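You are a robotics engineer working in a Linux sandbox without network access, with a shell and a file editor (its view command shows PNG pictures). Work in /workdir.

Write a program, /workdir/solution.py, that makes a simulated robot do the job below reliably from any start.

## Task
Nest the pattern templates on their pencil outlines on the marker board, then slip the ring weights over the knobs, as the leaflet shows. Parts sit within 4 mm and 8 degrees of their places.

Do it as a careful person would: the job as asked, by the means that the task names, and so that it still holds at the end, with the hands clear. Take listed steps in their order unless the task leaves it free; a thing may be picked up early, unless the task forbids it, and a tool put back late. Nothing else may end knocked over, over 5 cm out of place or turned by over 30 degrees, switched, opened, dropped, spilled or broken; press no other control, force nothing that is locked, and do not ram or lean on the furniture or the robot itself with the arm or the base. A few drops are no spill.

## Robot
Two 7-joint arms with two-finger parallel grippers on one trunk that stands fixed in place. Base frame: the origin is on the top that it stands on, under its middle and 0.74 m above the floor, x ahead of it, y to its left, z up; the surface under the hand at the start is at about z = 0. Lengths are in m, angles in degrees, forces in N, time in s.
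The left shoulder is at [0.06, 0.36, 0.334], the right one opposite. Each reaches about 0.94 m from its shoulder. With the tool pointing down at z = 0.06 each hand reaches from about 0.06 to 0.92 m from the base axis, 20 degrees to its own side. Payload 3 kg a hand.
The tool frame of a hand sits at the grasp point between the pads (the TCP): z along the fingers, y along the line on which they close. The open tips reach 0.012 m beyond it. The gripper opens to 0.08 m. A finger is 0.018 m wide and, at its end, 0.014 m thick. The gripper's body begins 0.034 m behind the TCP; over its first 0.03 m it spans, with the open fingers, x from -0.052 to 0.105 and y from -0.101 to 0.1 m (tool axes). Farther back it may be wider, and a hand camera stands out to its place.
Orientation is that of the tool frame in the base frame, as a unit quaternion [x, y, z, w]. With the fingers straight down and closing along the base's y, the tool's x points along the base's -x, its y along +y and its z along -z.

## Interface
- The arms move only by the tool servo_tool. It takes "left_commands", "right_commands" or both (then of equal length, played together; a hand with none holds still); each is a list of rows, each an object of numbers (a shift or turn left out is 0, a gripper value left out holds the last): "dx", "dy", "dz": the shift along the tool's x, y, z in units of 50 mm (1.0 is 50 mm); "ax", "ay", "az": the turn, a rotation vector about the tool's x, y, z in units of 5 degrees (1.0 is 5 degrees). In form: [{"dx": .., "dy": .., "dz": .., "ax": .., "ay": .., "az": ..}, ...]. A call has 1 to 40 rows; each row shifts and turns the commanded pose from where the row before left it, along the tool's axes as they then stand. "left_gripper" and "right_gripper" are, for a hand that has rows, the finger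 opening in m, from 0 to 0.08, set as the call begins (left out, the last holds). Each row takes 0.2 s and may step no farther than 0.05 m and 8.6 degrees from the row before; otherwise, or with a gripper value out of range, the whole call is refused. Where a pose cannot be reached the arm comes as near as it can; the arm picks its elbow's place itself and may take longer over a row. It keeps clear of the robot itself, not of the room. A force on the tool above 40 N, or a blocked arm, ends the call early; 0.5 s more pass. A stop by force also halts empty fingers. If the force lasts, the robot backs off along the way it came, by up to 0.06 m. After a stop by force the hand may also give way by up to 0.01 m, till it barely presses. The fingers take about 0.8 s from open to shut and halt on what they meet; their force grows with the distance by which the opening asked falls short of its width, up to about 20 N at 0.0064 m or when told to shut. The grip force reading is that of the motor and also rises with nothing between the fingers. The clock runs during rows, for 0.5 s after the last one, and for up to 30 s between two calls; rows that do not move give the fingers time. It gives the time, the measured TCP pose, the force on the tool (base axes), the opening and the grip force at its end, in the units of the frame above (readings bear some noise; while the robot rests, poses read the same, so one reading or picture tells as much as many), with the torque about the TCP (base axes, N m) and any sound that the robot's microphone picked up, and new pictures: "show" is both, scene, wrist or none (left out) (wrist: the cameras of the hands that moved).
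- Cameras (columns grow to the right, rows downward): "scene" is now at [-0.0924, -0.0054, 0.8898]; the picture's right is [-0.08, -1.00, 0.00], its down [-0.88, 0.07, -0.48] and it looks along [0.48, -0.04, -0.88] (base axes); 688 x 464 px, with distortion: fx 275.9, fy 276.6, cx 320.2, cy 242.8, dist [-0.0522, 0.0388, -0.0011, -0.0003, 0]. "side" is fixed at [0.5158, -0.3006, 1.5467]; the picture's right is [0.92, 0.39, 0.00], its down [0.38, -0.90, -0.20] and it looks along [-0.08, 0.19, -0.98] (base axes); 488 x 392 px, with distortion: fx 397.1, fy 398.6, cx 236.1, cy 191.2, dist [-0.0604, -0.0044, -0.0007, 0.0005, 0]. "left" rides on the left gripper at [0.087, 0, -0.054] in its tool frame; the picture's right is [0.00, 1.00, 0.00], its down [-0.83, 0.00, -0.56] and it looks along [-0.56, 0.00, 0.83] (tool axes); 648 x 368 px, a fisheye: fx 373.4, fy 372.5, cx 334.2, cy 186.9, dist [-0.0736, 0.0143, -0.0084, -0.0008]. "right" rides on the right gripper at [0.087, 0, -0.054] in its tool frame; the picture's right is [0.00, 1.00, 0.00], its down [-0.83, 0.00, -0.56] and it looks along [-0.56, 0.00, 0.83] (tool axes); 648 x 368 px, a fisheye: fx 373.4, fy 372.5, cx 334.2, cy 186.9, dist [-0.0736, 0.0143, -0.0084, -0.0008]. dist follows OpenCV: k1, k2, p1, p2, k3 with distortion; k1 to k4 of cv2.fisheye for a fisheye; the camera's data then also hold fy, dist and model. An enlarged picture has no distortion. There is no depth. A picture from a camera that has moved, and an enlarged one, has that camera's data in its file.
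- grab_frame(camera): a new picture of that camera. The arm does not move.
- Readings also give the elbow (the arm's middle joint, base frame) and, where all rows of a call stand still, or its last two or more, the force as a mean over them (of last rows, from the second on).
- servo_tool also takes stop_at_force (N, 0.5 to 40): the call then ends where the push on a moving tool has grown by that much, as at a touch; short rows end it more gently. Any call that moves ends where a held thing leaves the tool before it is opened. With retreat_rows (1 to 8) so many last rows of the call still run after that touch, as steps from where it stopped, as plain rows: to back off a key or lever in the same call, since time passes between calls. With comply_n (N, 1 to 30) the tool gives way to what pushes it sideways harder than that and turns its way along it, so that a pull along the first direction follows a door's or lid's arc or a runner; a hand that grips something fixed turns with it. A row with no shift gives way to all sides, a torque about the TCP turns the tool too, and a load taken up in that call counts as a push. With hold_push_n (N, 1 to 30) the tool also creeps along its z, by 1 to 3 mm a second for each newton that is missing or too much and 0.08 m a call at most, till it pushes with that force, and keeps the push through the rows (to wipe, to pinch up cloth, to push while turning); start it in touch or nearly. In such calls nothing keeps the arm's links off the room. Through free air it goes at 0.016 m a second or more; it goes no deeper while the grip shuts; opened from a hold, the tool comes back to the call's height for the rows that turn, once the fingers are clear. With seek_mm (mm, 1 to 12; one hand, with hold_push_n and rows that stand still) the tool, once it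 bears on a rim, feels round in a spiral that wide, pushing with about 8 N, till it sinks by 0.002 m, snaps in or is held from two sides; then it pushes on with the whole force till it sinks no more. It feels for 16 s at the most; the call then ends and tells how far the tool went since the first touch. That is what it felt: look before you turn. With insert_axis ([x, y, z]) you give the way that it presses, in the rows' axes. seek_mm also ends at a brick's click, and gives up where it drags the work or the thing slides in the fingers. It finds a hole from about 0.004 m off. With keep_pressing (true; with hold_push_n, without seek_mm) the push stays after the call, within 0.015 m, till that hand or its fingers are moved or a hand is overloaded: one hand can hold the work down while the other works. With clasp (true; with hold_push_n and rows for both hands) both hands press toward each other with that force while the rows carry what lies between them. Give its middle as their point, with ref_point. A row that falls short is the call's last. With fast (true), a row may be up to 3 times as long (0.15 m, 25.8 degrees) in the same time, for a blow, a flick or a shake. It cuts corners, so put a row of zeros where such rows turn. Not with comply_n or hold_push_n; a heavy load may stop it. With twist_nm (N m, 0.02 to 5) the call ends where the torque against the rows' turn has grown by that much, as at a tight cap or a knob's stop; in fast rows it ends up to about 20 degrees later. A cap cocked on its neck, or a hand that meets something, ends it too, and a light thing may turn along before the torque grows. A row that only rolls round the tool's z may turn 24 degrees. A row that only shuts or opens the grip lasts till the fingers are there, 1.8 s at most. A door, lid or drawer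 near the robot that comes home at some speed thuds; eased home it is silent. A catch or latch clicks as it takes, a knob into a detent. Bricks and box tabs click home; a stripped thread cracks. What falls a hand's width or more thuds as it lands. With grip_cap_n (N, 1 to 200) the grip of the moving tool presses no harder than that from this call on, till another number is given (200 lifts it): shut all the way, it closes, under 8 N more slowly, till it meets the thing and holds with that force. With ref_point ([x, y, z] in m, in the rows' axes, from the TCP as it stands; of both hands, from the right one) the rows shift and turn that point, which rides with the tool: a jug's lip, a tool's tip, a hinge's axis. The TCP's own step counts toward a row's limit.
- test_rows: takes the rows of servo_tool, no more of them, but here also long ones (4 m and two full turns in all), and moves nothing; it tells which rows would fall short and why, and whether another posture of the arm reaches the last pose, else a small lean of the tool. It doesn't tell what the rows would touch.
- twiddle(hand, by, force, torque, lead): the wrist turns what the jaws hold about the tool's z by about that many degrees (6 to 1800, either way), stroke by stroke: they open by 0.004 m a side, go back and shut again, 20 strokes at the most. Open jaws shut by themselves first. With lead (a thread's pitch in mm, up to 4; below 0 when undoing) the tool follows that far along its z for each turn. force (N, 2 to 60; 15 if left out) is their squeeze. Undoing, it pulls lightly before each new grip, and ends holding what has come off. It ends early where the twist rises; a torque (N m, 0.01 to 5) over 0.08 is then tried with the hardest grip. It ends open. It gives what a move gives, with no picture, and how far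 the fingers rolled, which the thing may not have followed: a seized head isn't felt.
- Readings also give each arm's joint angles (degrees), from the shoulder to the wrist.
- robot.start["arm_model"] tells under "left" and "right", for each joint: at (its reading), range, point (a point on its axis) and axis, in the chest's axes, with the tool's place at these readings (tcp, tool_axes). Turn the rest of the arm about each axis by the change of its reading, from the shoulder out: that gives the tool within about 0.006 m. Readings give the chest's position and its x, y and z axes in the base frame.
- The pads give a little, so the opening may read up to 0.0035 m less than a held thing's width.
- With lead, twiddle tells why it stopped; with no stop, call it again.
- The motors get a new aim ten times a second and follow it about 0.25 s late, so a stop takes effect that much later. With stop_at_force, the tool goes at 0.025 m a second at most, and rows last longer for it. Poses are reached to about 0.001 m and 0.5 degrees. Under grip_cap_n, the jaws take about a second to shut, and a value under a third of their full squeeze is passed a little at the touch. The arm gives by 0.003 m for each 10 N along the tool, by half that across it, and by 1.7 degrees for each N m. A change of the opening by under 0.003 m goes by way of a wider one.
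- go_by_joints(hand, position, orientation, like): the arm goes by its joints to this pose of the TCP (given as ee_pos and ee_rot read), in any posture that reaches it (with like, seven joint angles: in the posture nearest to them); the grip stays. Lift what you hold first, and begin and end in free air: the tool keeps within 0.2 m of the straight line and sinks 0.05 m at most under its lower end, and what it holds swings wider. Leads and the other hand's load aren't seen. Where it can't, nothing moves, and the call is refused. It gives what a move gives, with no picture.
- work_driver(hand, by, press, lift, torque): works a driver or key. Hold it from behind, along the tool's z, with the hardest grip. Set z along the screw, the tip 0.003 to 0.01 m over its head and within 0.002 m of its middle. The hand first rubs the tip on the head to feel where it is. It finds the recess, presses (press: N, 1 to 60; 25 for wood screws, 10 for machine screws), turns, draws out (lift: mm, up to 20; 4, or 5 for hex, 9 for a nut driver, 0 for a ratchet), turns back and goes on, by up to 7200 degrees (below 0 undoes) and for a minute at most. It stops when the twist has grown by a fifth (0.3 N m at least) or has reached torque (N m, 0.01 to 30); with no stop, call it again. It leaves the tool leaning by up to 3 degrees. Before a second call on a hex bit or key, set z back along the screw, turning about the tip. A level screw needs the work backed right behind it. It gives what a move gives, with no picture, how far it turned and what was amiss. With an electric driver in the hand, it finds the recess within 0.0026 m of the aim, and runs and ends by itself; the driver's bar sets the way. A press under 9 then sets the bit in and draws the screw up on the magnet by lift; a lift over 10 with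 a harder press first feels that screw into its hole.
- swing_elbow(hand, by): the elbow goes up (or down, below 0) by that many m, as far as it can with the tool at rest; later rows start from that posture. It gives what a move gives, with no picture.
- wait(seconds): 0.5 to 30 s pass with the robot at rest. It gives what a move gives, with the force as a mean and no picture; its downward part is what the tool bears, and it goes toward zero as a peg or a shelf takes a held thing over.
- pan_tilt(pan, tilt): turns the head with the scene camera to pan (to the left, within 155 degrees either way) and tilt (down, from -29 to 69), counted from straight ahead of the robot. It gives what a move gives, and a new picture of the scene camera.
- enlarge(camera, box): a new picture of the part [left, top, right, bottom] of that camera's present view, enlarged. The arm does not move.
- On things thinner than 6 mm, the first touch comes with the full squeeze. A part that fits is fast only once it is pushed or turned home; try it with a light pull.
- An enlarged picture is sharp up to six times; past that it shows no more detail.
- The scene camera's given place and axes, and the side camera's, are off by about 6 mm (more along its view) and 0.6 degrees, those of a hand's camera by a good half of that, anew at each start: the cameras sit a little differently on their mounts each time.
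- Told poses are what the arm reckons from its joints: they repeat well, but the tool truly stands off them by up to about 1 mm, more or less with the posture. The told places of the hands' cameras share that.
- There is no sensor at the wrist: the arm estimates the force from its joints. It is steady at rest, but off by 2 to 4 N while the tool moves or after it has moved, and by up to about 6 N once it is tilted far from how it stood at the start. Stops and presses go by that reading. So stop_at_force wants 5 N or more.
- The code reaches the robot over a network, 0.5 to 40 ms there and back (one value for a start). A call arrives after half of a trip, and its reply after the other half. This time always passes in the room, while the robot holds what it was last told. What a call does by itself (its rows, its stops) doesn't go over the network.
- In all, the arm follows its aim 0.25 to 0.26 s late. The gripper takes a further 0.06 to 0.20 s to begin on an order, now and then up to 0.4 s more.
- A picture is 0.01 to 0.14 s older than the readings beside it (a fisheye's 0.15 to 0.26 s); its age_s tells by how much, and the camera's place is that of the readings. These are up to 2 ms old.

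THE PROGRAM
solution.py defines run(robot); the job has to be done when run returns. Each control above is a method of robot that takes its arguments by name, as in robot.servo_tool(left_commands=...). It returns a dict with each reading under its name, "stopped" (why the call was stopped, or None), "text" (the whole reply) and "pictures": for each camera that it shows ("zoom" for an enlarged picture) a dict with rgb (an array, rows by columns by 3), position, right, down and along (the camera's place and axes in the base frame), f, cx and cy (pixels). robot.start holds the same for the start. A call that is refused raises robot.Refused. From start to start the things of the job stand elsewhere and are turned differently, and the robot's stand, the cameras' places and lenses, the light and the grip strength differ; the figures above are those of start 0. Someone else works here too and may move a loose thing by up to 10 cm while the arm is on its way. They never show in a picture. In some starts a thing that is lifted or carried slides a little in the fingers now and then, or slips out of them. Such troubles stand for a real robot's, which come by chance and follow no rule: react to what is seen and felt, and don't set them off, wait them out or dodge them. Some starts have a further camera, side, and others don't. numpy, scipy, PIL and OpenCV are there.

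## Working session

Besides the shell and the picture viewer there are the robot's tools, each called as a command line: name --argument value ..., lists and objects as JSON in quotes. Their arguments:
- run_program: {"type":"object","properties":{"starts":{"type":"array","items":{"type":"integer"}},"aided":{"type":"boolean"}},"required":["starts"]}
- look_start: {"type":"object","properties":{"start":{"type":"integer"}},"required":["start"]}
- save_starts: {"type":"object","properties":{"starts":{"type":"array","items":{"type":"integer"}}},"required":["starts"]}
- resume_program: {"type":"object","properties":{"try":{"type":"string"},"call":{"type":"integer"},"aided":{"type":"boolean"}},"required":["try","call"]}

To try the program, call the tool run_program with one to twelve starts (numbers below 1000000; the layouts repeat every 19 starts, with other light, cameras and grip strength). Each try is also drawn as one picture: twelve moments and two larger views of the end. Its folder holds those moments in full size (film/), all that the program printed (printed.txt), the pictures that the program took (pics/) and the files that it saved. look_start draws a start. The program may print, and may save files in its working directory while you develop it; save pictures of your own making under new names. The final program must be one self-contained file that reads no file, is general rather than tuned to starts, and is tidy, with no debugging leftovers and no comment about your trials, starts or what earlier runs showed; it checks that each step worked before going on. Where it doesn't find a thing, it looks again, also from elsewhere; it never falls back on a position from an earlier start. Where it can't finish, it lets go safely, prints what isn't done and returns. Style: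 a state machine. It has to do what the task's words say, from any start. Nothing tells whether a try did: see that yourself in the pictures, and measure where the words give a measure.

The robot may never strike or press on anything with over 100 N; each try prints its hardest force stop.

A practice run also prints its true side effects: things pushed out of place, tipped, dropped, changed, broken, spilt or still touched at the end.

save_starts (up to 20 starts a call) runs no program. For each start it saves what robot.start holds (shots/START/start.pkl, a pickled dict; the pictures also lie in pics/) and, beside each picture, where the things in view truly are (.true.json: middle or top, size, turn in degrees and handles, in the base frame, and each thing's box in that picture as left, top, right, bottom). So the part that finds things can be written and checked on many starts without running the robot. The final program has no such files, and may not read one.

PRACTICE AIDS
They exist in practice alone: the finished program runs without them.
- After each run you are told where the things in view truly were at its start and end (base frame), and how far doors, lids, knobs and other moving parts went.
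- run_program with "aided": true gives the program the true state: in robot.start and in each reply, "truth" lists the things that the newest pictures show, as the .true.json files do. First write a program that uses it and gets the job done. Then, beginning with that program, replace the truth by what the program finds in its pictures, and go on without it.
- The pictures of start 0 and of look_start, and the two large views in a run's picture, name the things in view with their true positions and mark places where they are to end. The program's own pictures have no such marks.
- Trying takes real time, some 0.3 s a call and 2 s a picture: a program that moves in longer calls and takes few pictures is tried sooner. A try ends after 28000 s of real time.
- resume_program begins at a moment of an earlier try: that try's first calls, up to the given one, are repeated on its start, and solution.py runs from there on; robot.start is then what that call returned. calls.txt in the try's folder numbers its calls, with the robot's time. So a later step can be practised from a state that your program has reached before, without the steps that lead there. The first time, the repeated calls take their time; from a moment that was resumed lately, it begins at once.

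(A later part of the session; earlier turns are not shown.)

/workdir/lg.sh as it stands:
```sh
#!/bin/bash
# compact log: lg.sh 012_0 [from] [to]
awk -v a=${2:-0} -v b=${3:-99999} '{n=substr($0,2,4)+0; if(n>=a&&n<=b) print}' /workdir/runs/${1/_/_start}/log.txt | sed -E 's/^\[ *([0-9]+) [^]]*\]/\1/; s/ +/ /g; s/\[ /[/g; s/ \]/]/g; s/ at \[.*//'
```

View /tmp/a.png

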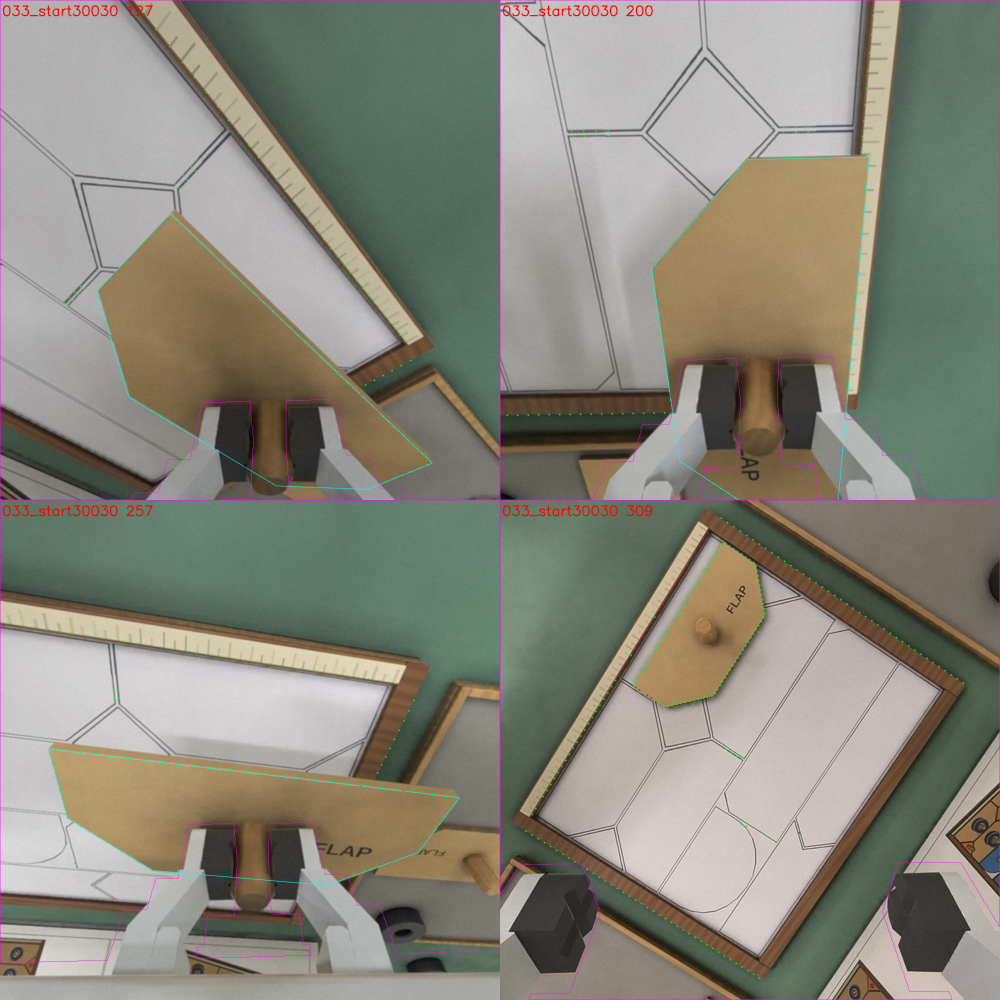

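```bash
cd /workdir && ./lg.sh 033_30030 | head -90 | cut -c1-220
```

```text
0 RAISE_HANDS
3 go right [379.7 -298.8 439.27] [21. -29. -10. 129. -0. 100. 13.] dq 1.2
4 go left [379.7 298.8 439.27] [21. -29. -10. 129. 0. 100. 13.] dq 1.4
4 SURVEY
10 board v10 sup 0.32 d [2.07 -0. -8.98] [0.09 -0.11 -0.16]
10 board v10 sup 0.96 d [-1.68 -0.57 -7.47] [-0.07 -0.17 -0.15]
10 board [341.1 -93.27 0.] [0. 0. -90.15] leaflet [521.86 -120. 0.] [0. 0. 1.] table [750. 528.] 2
10 CALIBRATE
11 go left [312.17 -46.64 223.59] [58. 2. 0. 132. -0. 56. 0.] dq 5.9
13 board v13 sup 0.96 d [-4.48 -1.91 5.24] [0.05 -0.26 0.15]
14 go left [335.82 -95.38 114.14] [45. 19. 12. 129. 11. 34. 69.] dq 0.4
16 board v16 sup 1.00 d [-0.64 -1.18 4.86] [0.35 0.21 0.2]
17 go left [345.33 -89.48 114.14] [71. 19. -12. 129. -11. 34. -69.] dq 2.3
19 board v19 sup 0.96 d [-7.19 1.65 4.95] [-0.51 -0.24 0.14]
20 go left [344.89 -97.51 114.14] [65. 17. -6. 136. -0. 16. -169.] dq 2.6
22 board v22 sup 0.96 d [-2.85 4.93 5.] [-0.43 0.24 0.14]
22 CAL [342.04 -89.65 -0.] [-0. -0. -90.37] err 0.07 mount [2.9 2.49 6.43] [0.47 -0.17 0.33] [-0.07 -0.23]
22 CALIBRATE
23 go left [379.7 294. 439.27] [2. -28. 6. 128. 5. 101. 7.] dq 1.2
25 go right [360.03 -72.42 228.88] [44. 3. 0. 128. -0. 79. 0.] dq 7.8
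27 board v27 sup 1.00 d [0.97 -0.15 -7.76] [0.04 -0.08 0.13]
28 go right [337.46 -86.29 114.14] [11. 1. 32. 156. 21. 26. 61.] dq 24.6
30 board v30 sup 0.89 d [3.4 1.84 -7.38] [-0.24 -0.23 0.]
31 go right [345.2 -94.37 114.14] [76. 1. -32. 156. -21. 26. -61.] dq 13.6
33 board v33 sup 0.96 d [-1.94 -0.86 -7.14] [-0.01 0.09 -0.05]
34 go right [363.17 -75.52 111.42] [43. 4. -0. 153. 0. 22. -171.] dq 1.7
36 board v36 sup 0.88 d [2.9 -4.02 -6.74] [-0.26 0.16 -0.03]
36 CAL [341.97 -90.56 0.] [-0. -0. -91.81] err 0.09 mount [2.13 -0.33 -7.53] [-0.2 -0.36 1.47] [0.14 0.04]
36 SURVEY
37 go right [379.7 -466. 439.27] [-14. -27. -0. 127. -5. 100. -15.] dq 0.8
44 board v44 sup 1.00 d [-2. 9.88 -0.75] [0.17 -0.12 0.14]
44 board [351.85 -89.41 0.] [0. 0. -91.67] leaflet [526. -127. 0.] [0. 0. 0.] table [746. 524.] 2
44 FIND_PARTS
48 recognise v48 tan [263.5 333.] 1.00 ('pocket flap', '[265. 321. 3.] [0. 0. -90.]')
48 measure v48 pocket flap [1.0, 0.45] face 1.00 c 1.00 d [1.47 -0.27 3.] [-0. 0. 0.92]
50 recognise v50 tan [351. 335.5] 1.00 ('pocket flap', '[352.5 320.5 3.] [0. 0. 90.]')
50 measure v50 pocket flap [1.0, 0.45] face 1.00 c 1.00 d [0.5 0.79 3.] [-0. -0. 0.95]
52 recognise v52 tan [353.5 183.] 1.00 ('pocket flap', '[355. 166.5 3.] [0. 0. -90.]')
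52 measure v52 pocket flap [1.0, 0.45] face 1.00 c 1.00 d [-0.42 -0.86 3.] [0. -0. 0.94]
54 recognise v54 tan [266. 165.5] 1.00 ('pocket flap', '[267.5 165.5 3.] [0. 0. 90.]')
54 measure v54 pocket flap [1.0, 0.45] face 1.00 c 1.00 d [-0.04 0.48 3.] [0. 0. 0.95]
56 recognise v56 black [458.5 153.] 0.74 ('ring weight', '[454.5 154. 3.] [0. 0. 0.]')
56 measure v56 ring weight [0.99] face 1.00 c 0.99 d [0.16 -2.27 3.] [0. 0. 0.]
58 recognise v58 black [601. 138.] 0.92 ('ring weight', '[596. 142. 3.] [0. 0. 0.]')
58 measure v58 ring weight [0.99] face 1.00 c 0.99 d [4.06 -1.92 -3.] [0. 0. 0.]
60 recognise v60 black [568.5 235.5] 0.93 ('ring weight', '[564.5 237.5 3.] [0. 0. 0.]')
60 measure v60 ring weight [0.99] face 1.00 c 0.99 d [2.32 -0.12 -3.] [0. 0. 0.]
62 recognise v62 black [541. 375.5] 0.92 ('ring weight', '[538. 373.5 3.] [0. 0. 0.]')
62 measure v62 ring weight [0.99] face 1.00 c 0.99 d [2.77 0.98 -3.] [-0. 0. 0.]
66 recognise v66 blue [191. -509.5] 0.97 ('cuff', '[177.5 -466. 3.] [0. 0. 108.]')
66 measure v66 cuff [0.98, 0.86] face 1.00 c 0.98 d [1.5 1.46 -3.] [0. 0. -0.48]
68 recognise v68 blue [456. -559.5] 0.96 ('sleeve tab', '[457.5 -525. 3.] [0. 0. -90.]')
68 measure v68 sleeve tab [0.98, 0.74] face 1.00 c 0.98 d [-0.06 -0.75 3.] [-0. -0. -1.44]
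70 recognise v70 blue [328.5 -489.5] 0.97 ('zip guard', '[316.5 -510.5 3.] [0. 0. -144.]')
70 measure v70 zip guard [1.0, 0.22] face 1.00 c 1.00 d [0.15 -0.65 3.] [-0. -0. 0.18]
72 recognise v72 tan [461. -387.] 0.97 ('placket', '[461. -370.5 3.] [0. 0. -90.]')
72 measure v72 placket [1.0, 0.74] face 1.00 c 1.00 d [-0.74 -0.47 3.] [0. 0. -1.4]
74 recognise v74 tan [293.5 -277.] 0.40 ('placket', '[298. -221.5 3.] [0. 0. 180.]')
76 recognise v76 tan [456. -229.5] 0.41 ('placket', '[391.5 -223.5 3.] [0. 0. 180.]')
76 SEEK v76 sup 0.45 d [-0. 0.02 -0.] [0. -0. 0.]
76 SEEK v76 sup 0.62 d [1.36 15.31 -1.45] [47.5 -6.1 2.82]
76 measure v76 placket [0.46, 0.43] face -1.00 NONE
78 recognise v78 orange [388.5 -357.] 0.93 ('diamond gusset', '[391.5 -352. 3.] [0. 0. 78.]')
78 measure v78 diamond gusset [1.0] face 1.00 c 1.00 d [-0.08 0.53 3.] [0. 0. -1.07]
80 recognise v80 orange [291. -289.5] 0.88 ('vent gusset', '[290. -288.5 3.] [0. 0. -60.]')
80 measure v80 vent gusset [0.93, 0.05] face 1.00 c 0.93 d [0.52 0.27 3.] [-0. 0. -1.13]
82 recognise v82 orange [206. -627.] 0.87 ('vent gusset', '[205. -626. 3.] [0. 0. 120.]')
82 measure v82 vent gusset [0.94, 0.05] face 1.00 c 0.94 d [-0.57 2.31 -3.] [0. 0. -0.86]
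84 recognise v84 black [346. -629.5] 0.93 ('ring weight', '[345. -627.5 3.] [0. 0. 0.]')
84 measure v84 ring weight [0.99] face 1.00 c 0.99 d [0.51 -1.91 -3.] [0. 0. 0.]
84 LOOSE 16 ['cuff', 'diam', 'plac', 'pock', 'pock', 'pock', 'pock', 'ring', 'ring', 'ring', 'ring', 'ring', 'slee', 'vent', 'vent', 'zip ']
84 CHOOSE
84 PLAN pocket flap right cost 0.54 lean 0 from [267.02 165.46 6.] to [271.38 -18.53] slot [68. 28. 0. 124. 0. 29. 18.]
84 APPROACH
86 go right [417.16 -309.37 393.95] [5. -21. 3. 129. 0. 93. -3.] dq 0.2
87 go right [267.02 165.46 71.8] [68. 28. 0. 124. 0. 29. 18.] dq 1.3
89 measure v89 pocket flap [1.0, 0.49] face 1.00 c 1.00 d [-1.04 -1.56 -0.] [0. -0. -1.56]
89 GRASP
92 CARRY
93 servo_tool stopped in row 2 (right hand): the held thing left the tool; the commanded pose is now the measured one []
93 PRINT CARRY: the pocket flap is not in the fingers
93 RECOVER
96 SURVEY
97 go right [473.66 -320.4 370.25] [3. -13. 6. 125. -7. 87. -23.] dq 0.8
98 go right [381.07 -472. 439.27] [-16. -26. 0. 127. -6. 99. -16.] dq 0.4
105 board v105 sup 1.00 d [-0.88 0.29 -0.51] [0.21 -0.08 -0.]
105 board [351.85 -89.41 0.] [0. 0. -91.67] leaflet [526. -126. 0.] [0. 0. 0.] table [746. 524.] 2
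105 FIND_PARTS
109 recognise v109 tan [268.5 170.5] 0.92 ('pocket flap', '[270. 166. 3.] [0. 0. 96.]')
109 measure v109 pocket flap [1.0, 0.45] face 1.00 c 1.00 d [0.73 0.81 3.] [0. 0. 3.09]
```

```bash
cd /workdir && wc -l src/*.py && grep -n "^class \|^def \|    def " src/b_vision.py src/d_job.py
```

```text
   236 src/a_model.py
   614 src/b_vision.py
   422 src/c_motion.py
   748 src/d_job.py
    45 src/exp_common.py
    58 src/kin0.py
    38 src/x_topple.py
   113 src/z_dev.py
  2274 total
src/b_vision.py:8:def finger_boxes(width):
src/b_vision.py:18:class Camera:
src/b_vision.py:21:    def __init__(self, picture):
src/b_vision.py:28:    def box_around(self, points):
src/b_vision.py:42:    def wide_box(self):
src/b_vision.py:48:class View:
src/b_vision.py:51:    def __init__(self, picture, camera, tool_position, finger_width):
src/b_vision.py:73:    def pose(self):
src/b_vision.py:76:    def local(self, points):
src/b_vision.py:80:    def project(self, points):
src/b_vision.py:84:    def blank(self, mask, points):
src/b_vision.py:89:    def sample(self, points, ignore=()):
src/b_vision.py:98:    def onto_level(self, points, z):
src/b_vision.py:104:def likeness(colour, layers):
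src/b_vision.py:124:class TopView:
src/b_vision.py:127:    def __init__(self, views, middle, half, cell, plane=np.eye(4), ignore=()):
src/b_vision.py:134:    def colour(self, colour):
src/b_vision.py:148:    def inside(self, outline):
src/b_vision.py:152:    def disc(self, diameter):
src/b_vision.py:155:    def blobs(self, mask, least_width):
src/b_vision.py:161:    def match(self, outline, yaws, bands, allowed=True):
src/b_vision.py:181:def solve(residuals, spreads, scale, guess=0.0):
src/b_vision.py:194:class Sighting:
src/b_vision.py:200:    def __add__(self, other):
src/b_vision.py:204:    def errors(self, view, pose):
src/b_vision.py:207:    def support(self, view, pose):
src/b_vision.py:213:class Scan:
src/b_vision.py:217:    def __init__(self, view, pose, points, normals, reach, ignore):
src/b_vision.py:231:    def contrast(self, darkening):
src/b_vision.py:237:    def sighting(self, response, least, plates):
src/b_vision.py:254:def inward(profiles, samples=6):
src/b_vision.py:259:def behind(view, points, plates):
src/b_vision.py:270:def edge_points(view, pose, outline):
src/b_vision.py:277:def sight_rim(view, pose, outline, height, colour, reach, plates=(), ignore=()):
src/b_vision.py:285:def sight_part(view, pose, part, reach, plates, ignore):
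src/b_vision.py:308:class Pencil:
src/b_vision.py:311:    def __init__(self):
src/b_vision.py:322:    def sight(self, view, pose, reach, plates, ignore):
src/b_vision.py:332:def track(view, start, sight, spreads, reaches):
src/b_vision.py:355:def best_of(results):
src/b_vision.py:359:def pivot_of(view, part, spreads):
src/b_vision.py:365:def track_part(view, part, spreads, reaches, others=()):
src/b_vision.py:371:    def sight(pose, reach):
src/b_vision.py:380:def face_share(view, part, others=()):
src/b_vision.py:391:def seek_part(view, part, spreads, others=()):
src/b_vision.py:414:class Silhouette:
src/b_vision.py:417:    def __init__(self, view, kind, middle, others):
src/b_vision.py:427:    def overlap(self, part):
src/b_vision.py:437:def fit_silhouettes(silhouettes, kind, guesses):
src/b_vision.py:451:def seek_toppled(views, kind, middle, others):
src/b_vision.py:464:class Board:
src/b_vision.py:467:    def __init__(self):
src/b_vision.py:470:    def outline(self, scale=1.0):
src/b_vision.py:473:    def parts(self, pose):
src/b_vision.py:476:    def target(self, slot):
src/b_vision.py:483:        def merit(shift):
src/b_vision.py:492:    def sight(self, view, pose, reach, others):
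src/b_vision.py:504:    def track(self, view, pose, spreads, reaches, others=()):
src/b_vision.py:507:    def track_frame(self, view, guess):
src/b_vision.py:513:    def seek(self, view, guesses):
src/b_vision.py:522:    def calibrate(self, views, poses):
src/b_vision.py:528:        def errors(change):
src/b_vision.py:539:def find_table(top):
src/b_vision.py:549:def find_board(top, on_table, begun):
src/b_vision.py:559:def find_leaflet(views, top, table, free):
src/b_vision.py:573:def find_trays(views, top, free):
src/b_vision.py:593:def recognise(view, kinds, middle, radius, others=()):
src/d_job.py:12:def grips(part):
src/d_job.py:24:def side_grips(part):
src/d_job.py:36:def hooks():
src/d_job.py:45:def viewpoints(target, distance, yaws, leans):
src/d_job.py:52:def lift_from(pose):
src/d_job.py:57:class Plan:
src/d_job.py:69:def cheapest(plans):
src/d_job.py:73:class State(Enum):
src/d_job.py:96:class Job:
src/d_job.py:99:    def __init__(self, robot):
src/d_job.py:111:    def run(self):
src/d_job.py:130:    def raise_hands(self):
src/d_job.py:142:    def survey(self):
src/d_job.py:157:    def calibrate(self):
src/d_job.py:174:    def find_parts(self):
src/d_job.py:181:    def examine(self):
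src/d_job.py:191:    def find_toppled(self):
src/d_job.py:210:    def search(self):
src/d_job.py:226:    def choose(self):
src/d_job.py:254:    def approach(self):
src/d_job.py:274:    def drag(self):
src/d_job.py:284:    def grasp(self):
src/d_job.py:303:    def carry(self):
src/d_job.py:325:    def set_aside(self):
src/d_job.py:331:    def set_down(self):
src/d_job.py:348:    def release(self):
src/d_job.py:364:    def inspect(self):
src/d_job.py:381:    def recover(self):
src/d_job.py:399:    def let_go(self):
src/d_job.py:409:    def withdraw(self):
src/d_job.py:418:    def locate_board(self, top, on_table):
src/d_job.py:437:    def scan(self, arm, own_side):
src/d_job.py:467:    def identify(self, arm, kinds, point):
src/d_job.py:478:    def weed_out(self):
src/d_job.py:484:    def look_again(self, arm, part):
src/d_job.py:502:    def measure(self, view, part, least_support):
src/d_job.py:526:    def measure_toppled(self, view, part, least_fit):
src/d_job.py:531:    def sight_board(self, view, others=()):
src/d_job.py:540:    def view_load(self):
src/d_job.py:550:    def sight_place(self, view, load):
src/d_job.py:553:    def sight_load(self, doubtful):
src/d_job.py:564:    def settle(self):
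src/d_job.py:583:    def check_seat(self, view, board, slot, tolerance):
src/d_job.py:594:    def check_seats(self, view, board, tolerance):
src/d_job.py:605:    def open_slots(self):
src/d_job.py:608:    def surplus(self, kind, least_certainty=0.0):
src/d_job.py:613:    def parts(self, without=None):
src/d_job.py:616:    def furnish(self, without=None):
src/d_job.py:619:    def hold(self, held):
src/d_job.py:624:    def check_grip(self):
src/d_job.py:629:    def grip_costs(self, arm, kind, pose, tools, slack=0.0):
src/d_job.py:635:    def plans(self, parts, goals, slot=None):
src/d_job.py:655:    def plan_aside(self, part, away_from=()):
src/d_job.py:661:    def drags(self, part):
src/d_job.py:678:    def spare_places(self, part, away_from=()):
src/d_job.py:694:    def travel(self, arm, posture):
src/d_job.py:704:    def visit(self, arm, tools, penalties):
src/d_job.py:712:    def view_point(self, target, distance):
src/d_job.py:719:    def view_board(self, arm, turn, lean, distance):
src/d_job.py:728:    def lookouts(self, sideways):
src/d_job.py:732:    def park(self, arm):
src/d_job.py:747:def run(robot):
```

```bash
cd /workdir && sed -n 1,103p src/b_vision.py && sed -n 178,212p src/b_vision.py && sed -n 305,380p src/b_vision.py && sed -n 462,560p src/b_vision.py
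```

```text
# ------------------------------------------------------------------------------------------ vision

CAMERA_ON_TOOL = make_pose(rot(1, -34.2 * DEG) @ rot(2, 90 * DEG), (0.087, 0, -0.054))
HALF_TURN = make_pose(rot(2, np.pi))
MAT_WARMTH, MAT_GREENNESS = -0.07, 0.22


def finger_boxes(width):
    """The fingers and the front of the gripper's body, as ranges of x, y and z in the tool frame."""
    boxes = [((-0.024, 0.024), (-0.103, 0.103), (-0.06, -0.035))]
    for sign in (1, -1):
        for inner, outer, z in ((0, 0.0145, (-0.009, 0.011)), (0.009, 0.021, (-0.018, -0.009)),
                                (0.011, 0.027, (-0.036, -0.018))):
            boxes.append(((-0.0095, 0.0095), (sign * (width / 2 + inner), sign * (width / 2 + outer)), z))
    return boxes


class Camera:
    """A hand camera: its lens, and how it truly sits and tints compared with what is told."""

    def __init__(self, picture):
        self.lens = picture
        self.mount = np.eye(4)
        self.stretch = np.ones(2)
        self.calibrated = False
        self.tint = None

    def box_around(self, points):
        """A box of the fisheye picture whose square enlargement holds these points of the camera's frame."""
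        lens = self.lens
        slopes = np.clip(points[:, :2] / np.maximum(points[:, 2:], 0.01), -1, (1, 0.65))
        middle = np.clip((slopes.min(0) + slopes.max(0)) / 2, (-1, -0.38), (1, 0.38))
        half = max(np.abs(slopes - middle).max(), 0.12)
        middle[0] = np.clip(middle[0], half - 1, 1 - half)
        ends = middle + [(-half, 0), (half, 0)]
        angle = np.arctan(np.linalg.norm(ends, axis=1, keepdims=True))
        bent = angle * (1 + sum(k * angle ** (2 * i + 2) for i, k in enumerate(lens["dist"])))
        columns, rows = (unit(ends) * bent * lens["f"] + (lens["cx"], lens["cy"])).T
        box = (columns[0], rows.mean() - 12, columns[1], rows.mean() + 12)
        return np.clip(box, 0, lens["rgb"].shape[1::-1] * 2).astype(int).tolist()

    def wide_box(self):
        lens = self.lens
        half = np.array([0.78, 0.34]) * lens["f"]
        return [int(v) for sign in (-1, 1) for v in (lens["cx"], lens["cy"]) + sign * half]


class View:
    """An enlarged picture of a hand camera, as layers of warmth, greenness and brightness."""

    def __init__(self, picture, camera, tool_position, finger_width):
        self.camera = camera
        axes = Rotation.from_matrix(np.c_[picture["right"], picture["down"], picture["along"]]).as_matrix()
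        self.tool = make_pose(axes @ CAMERA_ON_TOOL[:3, :3].T, tool_position)
        self.focal, self.centre = picture["f"], np.array([picture["cx"], picture["cy"]])
        middle = (np.array(picture["rgb"].shape[1::-1]) / 2 - self.centre) / self.focal
        self.depth = self.pose[2, 3] / max(-axes[2] @ (*middle, 1), 0.3)
        self.pixel_size = self.depth / self.focal
        red, green, blue = cv2.split(np.log(cv2.GaussianBlur(picture["rgb"].astype(np.float32), (0, 0), 0.7) + 3))
        self.layers = cv2.merge([red - blue, green - (red + blue) / 2, (red + green + blue) / 3])
        if camera.tint is None:
            mat = self.layers[(self.layers[..., 1] > 0.13) & (np.abs(self.layers[..., 0]) < 0.3)]
            if len(mat) < 0.03 * red.size:
                raise Trouble("the table is not in view")
            camera.tint = np.median(mat, 0)[:2] - (MAT_WARMTH, MAT_GREENNESS)
        self.layers[..., :2] -= camera.tint
        self.clear = np.ones(red.shape, np.uint8)
        margin = (0.4 * MM if camera.calibrated else 8 * MM) * np.array([-1, 1])
        for box in finger_boxes(finger_width):
            self.blank(self.clear, apply(self.tool, np.array(list(product(*(np.sort(box) + margin))))))

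    @property
    def pose(self):
        return self.tool @ CAMERA_ON_TOOL @ self.camera.mount

    def local(self, points):
        pose = self.pose
        return (points - pose[:3, 3]) @ pose[:3, :3] * (*self.camera.stretch, 1)

    def project(self, points):
        local = self.local(points)
        return local[..., :2] / np.maximum(local[..., 2:], 5 * MM) * self.focal + self.centre

    def blank(self, mask, points):
        """Clear the part of a mask that a convex body covers."""
        if (self.local(points)[:, 2] > 5 * MM).all():
            cv2.fillConvexPoly(mask, cv2.convexHull(np.round(self.project(points)).astype(np.int32)), 0)

    def sample(self, points, ignore=()):
        """The layers at a grid of points, and which points are in view and not on an ignored body."""
        mask = self.clear.copy()
        for body in ignore:
            self.blank(mask, body)
        pixels = self.project(points).astype(np.float32)
        return (cv2.remap(self.layers, pixels, None, cv2.INTER_LINEAR, borderMode=cv2.BORDER_REPLICATE),
                cv2.remap(mask, pixels, None, cv2.INTER_NEAREST) > 0)

    def onto_level(self, points, z):
        """The points at this height that the camera sees in line with the given ones."""
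        eye = self.pose[:3, 3]
        return eye + (points - eye) * (z - eye[2]) / (points[..., 2:] - eye[2])


        return best


def solve(residuals, spreads, scale, guess=0.0):
    """Robust least squares for a change whose terms are expected to stay within their spreads."""
    change, spreads = np.zeros(len(spreads)) + guess, np.maximum(spreads, 1e-7)
    for _ in range(4):
        error = residuals(change)
        slopes = np.stack([residuals(change + step) - error for step in np.eye(len(change)) * 1e-6], 1) / 1e-6
        weights = 1 / (1 + (error / scale) ** 2) ** 2 / max(scale, 0.8 * MM) ** 2
        change -= np.linalg.solve(slopes.T * weights @ slopes + np.diag(spreads ** -2.0),
                                  slopes.T @ (weights * error) + change / spreads ** 2)
    return change


@dataclass
class Sighting:
    """Points of a model, each seen in a plane through the camera, and how many were looked for."""
    points: np.ndarray
    planes: np.ndarray
    sought: int

    def __add__(self, other):
        return Sighting(np.vstack([self.points, other.points]), np.vstack([self.planes, other.planes]),
                        self.sought + other.sought)

    def errors(self, view, pose):
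        return np.sum(view.local(apply(pose, self.points)) * self.planes, 1)

    def support(self, view, pose):
        """The share of the points in view that were seen where this pose puts them."""
        tolerance = max(0.6 * MM, 1.2 * view.pixel_size)
        return np.sum(np.abs(self.errors(view, pose)) < tolerance) / max(self.sought, 16)


    return top.sighting(response * np.minimum(inward(face), inward(face, round(2.5 * MM / top.step))), 0.04, plates)


class Pencil:
    """The pencil outlines: points on them, and how far the next line runs beside each."""

    def __init__(self):
        outlines = [Part(slot.kind, slot.pose).plate(0)[:, :2] for slot in leaflet_slots() if slot.kind is not RING]
        rows = []
        for outline in outlines:
            points, normals = border_points(outline, 5 * MM)
            gap = np.min([distance_outside(other, points) for other in outlines if other is not outline], 0)
            plain = ((gap < 3 * MM) | (gap > 5 * MM)) & (distance_outside(BOARD_INSIDE, points) < -8 * MM)
            rows.append(np.c_[points, normals, gap][plain])
        rows = np.vstack(rows)
        self.points, self.normals, self.gaps = at_height(rows[:, :2], PAPER_Z), rows[:, 2:4], rows[:, 4]

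    def sight(self, view, pose, reach, plates, ignore):
        scan = Scan(view, pose, self.points, self.normals, reach, ignore)
        blur = 2.0
        dark = np.maximum(gaussian_filter1d(scan.layers[..., 2], blur, axis=1, order=2), 0) * 3 * blur ** 2
        dark *= likeness("white", scan.layers)
        beside = np.array([np.interp(scan.offsets + gap * (gap < 3 * MM), scan.offsets, row)
                           for row, gap in zip(dark, self.gaps)])
        return scan.sighting(np.sqrt(dark * beside), 0.04, plates)


def track(view, start, sight, spreads, reaches):
    """Refine a pose by its edges, sought within shrinking reaches; gives the pose and its support."""
    change = np.zeros(6)
    for reach in reaches:
        sighting = sight(start @ nudge(change), reach)
        if len(sighting.points) < 6:
            return start, 0.0
        change = solve(lambda c: sighting.errors(view, start @ nudge(c)), spreads, reach / 2.5, change)
    return start @ nudge(change), sighting.support(view, start @ nudge(change))


# How far a pose may be from its guess, along and about its x, y and z; and the reaches to seek its edges in.
LEVEL = (0.02, 0.02, 0, 0, 0, 20 * DEG)
NEARLY_LEVEL = (0.02, 0.02, 0.01, 0.4 * DEG, 0.4 * DEG, 20 * DEG)
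STEADY = (2 * MM, 2 * MM, 0.4 * MM, 0.2 * DEG, 0.2 * DEG, 2 * DEG)
SHIFTED = (7 * MM, 7 * MM, 0.01 * MM, 0.01 * DEG, 0.01 * DEG, 12 * DEG)
PROPPED = (6 * MM, 6 * MM, 5 * MM, 14 * DEG, 14 * DEG, 12 * DEG)
GRIPPED = (0.6 * MM, 0.15 * MM, 0.2 * MM, 0.1 * DEG, 0.2 * DEG, 2 * DEG)
SLID = (3 * MM, 0.3 * MM, 4 * MM, 0.2 * DEG, 12 * DEG, 20 * DEG)
ROUGH = millimetres(18, 12, 8, 5, 3, 2, 1.2)
COARSE, FINE = ROUGH[2:], ROUGH[4:]


def best_of(results):
    return max(results, key=lambda result: result[1])


def pivot_of(view, part, spreads):
    """The frame on a part that the spreads are taken in; if it is held, y runs from finger to finger."""
    tool = np.linalg.solve(part.pose, view.tool)
    return flat_pose(0, 0, tool[2, 3], np.arctan2(-tool[0, 1], tool[1, 1])) if spreads in (GRIPPED, SLID) else np.eye(4)


def track_part(view, part, spreads, reaches, others=()):
    """Refine the pose of a part among others; gives the pose and its support."""
    kind, pivot = part.kind, pivot_of(view, part, spreads)
    plates = [other.plate() for other in others if other.kind is not RING]
    handles, model = [other.handle() for other in others], Part(kind, np.linalg.inv(pivot))

    def sight(pose, reach):
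        own = [] if kind is RING else [Part(kind, pose @ model.pose).handle()]
        return sight_part(view, pose, model, reach, plates, handles + own)

    spreads = np.array(spreads) * (1, 1, 1, 1, 1, kind is not RING)
    pose, support = track(view, part.pose @ pivot, sight, spreads, reaches)
    return pose @ model.pose, support


def face_share(view, part, others=()):


class Board:
    """The marker board, measured by its frame, its pencil outlines and the templates on them."""

    def __init__(self):
        self.pencil, self.slots, self.pose = Pencil(), leaflet_slots(), None

    def outline(self, scale=1.0):
        return apply(self.pose, at_height(BOARD_OUTSIDE * scale, 0))

    def parts(self, pose):
        return [Part(slot.kind, pose @ slot.seat) for slot in self.slots if slot.seat is not None]

    def target(self, slot):
        """Where to aim a slot's part: a ring round the knob as that stands, a template clear of its neighbours."""
        plates = [part for part in self.parts(np.eye(4)) if part.kind is not RING]
        if slot.kind is RING:
            below = next((plate.pose for plate in plates if difference(plate.pose, slot.pose)[0] < 0.01), slot.pose)
            return flat_pose(*(below - slot.pose)[:2, 3]) @ slot.pose

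        def merit(shift):
            own = Part(slot.kind, slot.pose).plate()[:, :2] + shift
            gaps = [1.5 * MM, -distance_outside(BOARD_INSIDE, own).max()]
            for other in (plate.plate()[:, :2] for plate in plates):
                gaps += [distance_outside(other, own).min(), distance_outside(own, other).min()]
            return min(gaps) - 0.3 * np.linalg.norm(shift)

        return flat_pose(*max(product(np.linspace(-1.2, 1.2, 9) * MM, repeat=2), key=merit)) @ slot.pose

    def sight(self, view, pose, reach, others):
        parts = self.parts(pose) + list(others)
        plates = [part.plate(z) for part in parts for z in (0.5 * MM, None)]
        handles = [part.handle() for part in parts]
        sighting = sight_rim(view, pose, BOARD_OUTSIDE, FRAME_Z, "not green", reach, plates, handles)
        if reach < 9 * MM:
            sighting += self.pencil.sight(view, pose, reach, plates, handles)
            for part in self.parts(np.eye(4)):
                if part.kind is not RING:
                    sighting += sight_part(view, pose, part, reach, plates[len(plates) - 2 * len(others):], handles)
        return sighting

    def track(self, view, pose, spreads, reaches, others=()):
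        return track(view, pose, lambda p, reach: self.sight(view, p, reach, others), spreads, reaches)

    def track_frame(self, view, guess):
        """The pose and support by the frame alone, the board lying the same way round as before."""
        guess = min((guess, guess @ HALF_TURN), key=lambda pose: difference(pose, self.pose)[1])
        return track(view, guess, lambda pose, reach: sight_rim(view, pose, BOARD_OUTSIDE, FRAME_Z, "not green", reach),
                     NEARLY_LEVEL, ROUGH)

    def seek(self, view, guesses):
        """The board's pose and its support, tracked from rough guesses and, if need be, from round about them."""
        best = (None, -1.0)
        for shift, guess in product([(0, 0), *circle(0.01, 6)], guesses):
            best = best_of([best, self.track(view, flat_pose(*shift) @ guess, NEARLY_LEVEL, ROUGH)])
            if best[1] > 0.7:
                break
        return best

    def calibrate(self, views, poses):
        """Fit a camera's mount so that all its views show one level board; gives its pose and the error."""
        camera = views[0].camera
        sightings = [self.pencil.sight(view, pose, 1.2 * MM, (), ()) for view, pose in zip(views, poses)]
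        board, mount, stretch = flat_pose(*poses[0][:2, 3], 0, yaw_of(poses[0])), camera.mount, camera.stretch

        def errors(change):
            camera.mount, camera.stretch = mount @ nudge(change), stretch * (1 + change[12:])
            return np.concatenate([s.errors(v, board @ nudge(change[6:12])) for v, s in zip(views, sightings)])

        for scale in millimetres(50, 1, 0.4):
            change = solve(errors, np.r_[[0.01] * 3, [DEG] * 3, LEVEL, 0.003, 0.003], scale)
            error = np.median(np.abs(errors(change)))
            board, mount, stretch = board @ nudge(change[6:12]), camera.mount, camera.stretch
        return board, error


def find_table(top):
    """The pose of the table's middle, its x toward the far wall, and the table's half size."""
    patches = [blob for blob in top.blobs(top.colour("green") > 0.6, 0.016) if len(blob) * top.cell ** 2 > 0.004]
    if not patches:
        raise Trouble("the table is not in view")
    middle, size, angle = cv2.minAreaRect(np.vstack(patches).astype(np.float32))
    quarters = round(angle / 90)
    return flat_pose(*middle, 0, (angle - 90 * quarters) * DEG), np.roll(size, quarters) / 2


def find_board(top, on_table, begun):
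    """The rough pose of the board, bare or with the job begun on it; it may still be half a turn out."""
    covering = np.max([top.colour(colour) for colour in ("white", "wood", "blue")[:3 if begun else 1]], 0)
    bands = [(covering * on_table, -0.1, -0.016), (top.colour("wood") * on_table, -0.01, 0)]
    score, pose = top.match(BOARD_OUTSIDE, np.arange(0, 180, 2) * DEG, bands)
    if score < 1.2:
        raise Trouble("the marker board is not in view")
    return pose


def find_leaflet(views, top, table, free):
    """The pose of the middle of the leaflet's front edge: first by its foot, then by its sloping face."""
```

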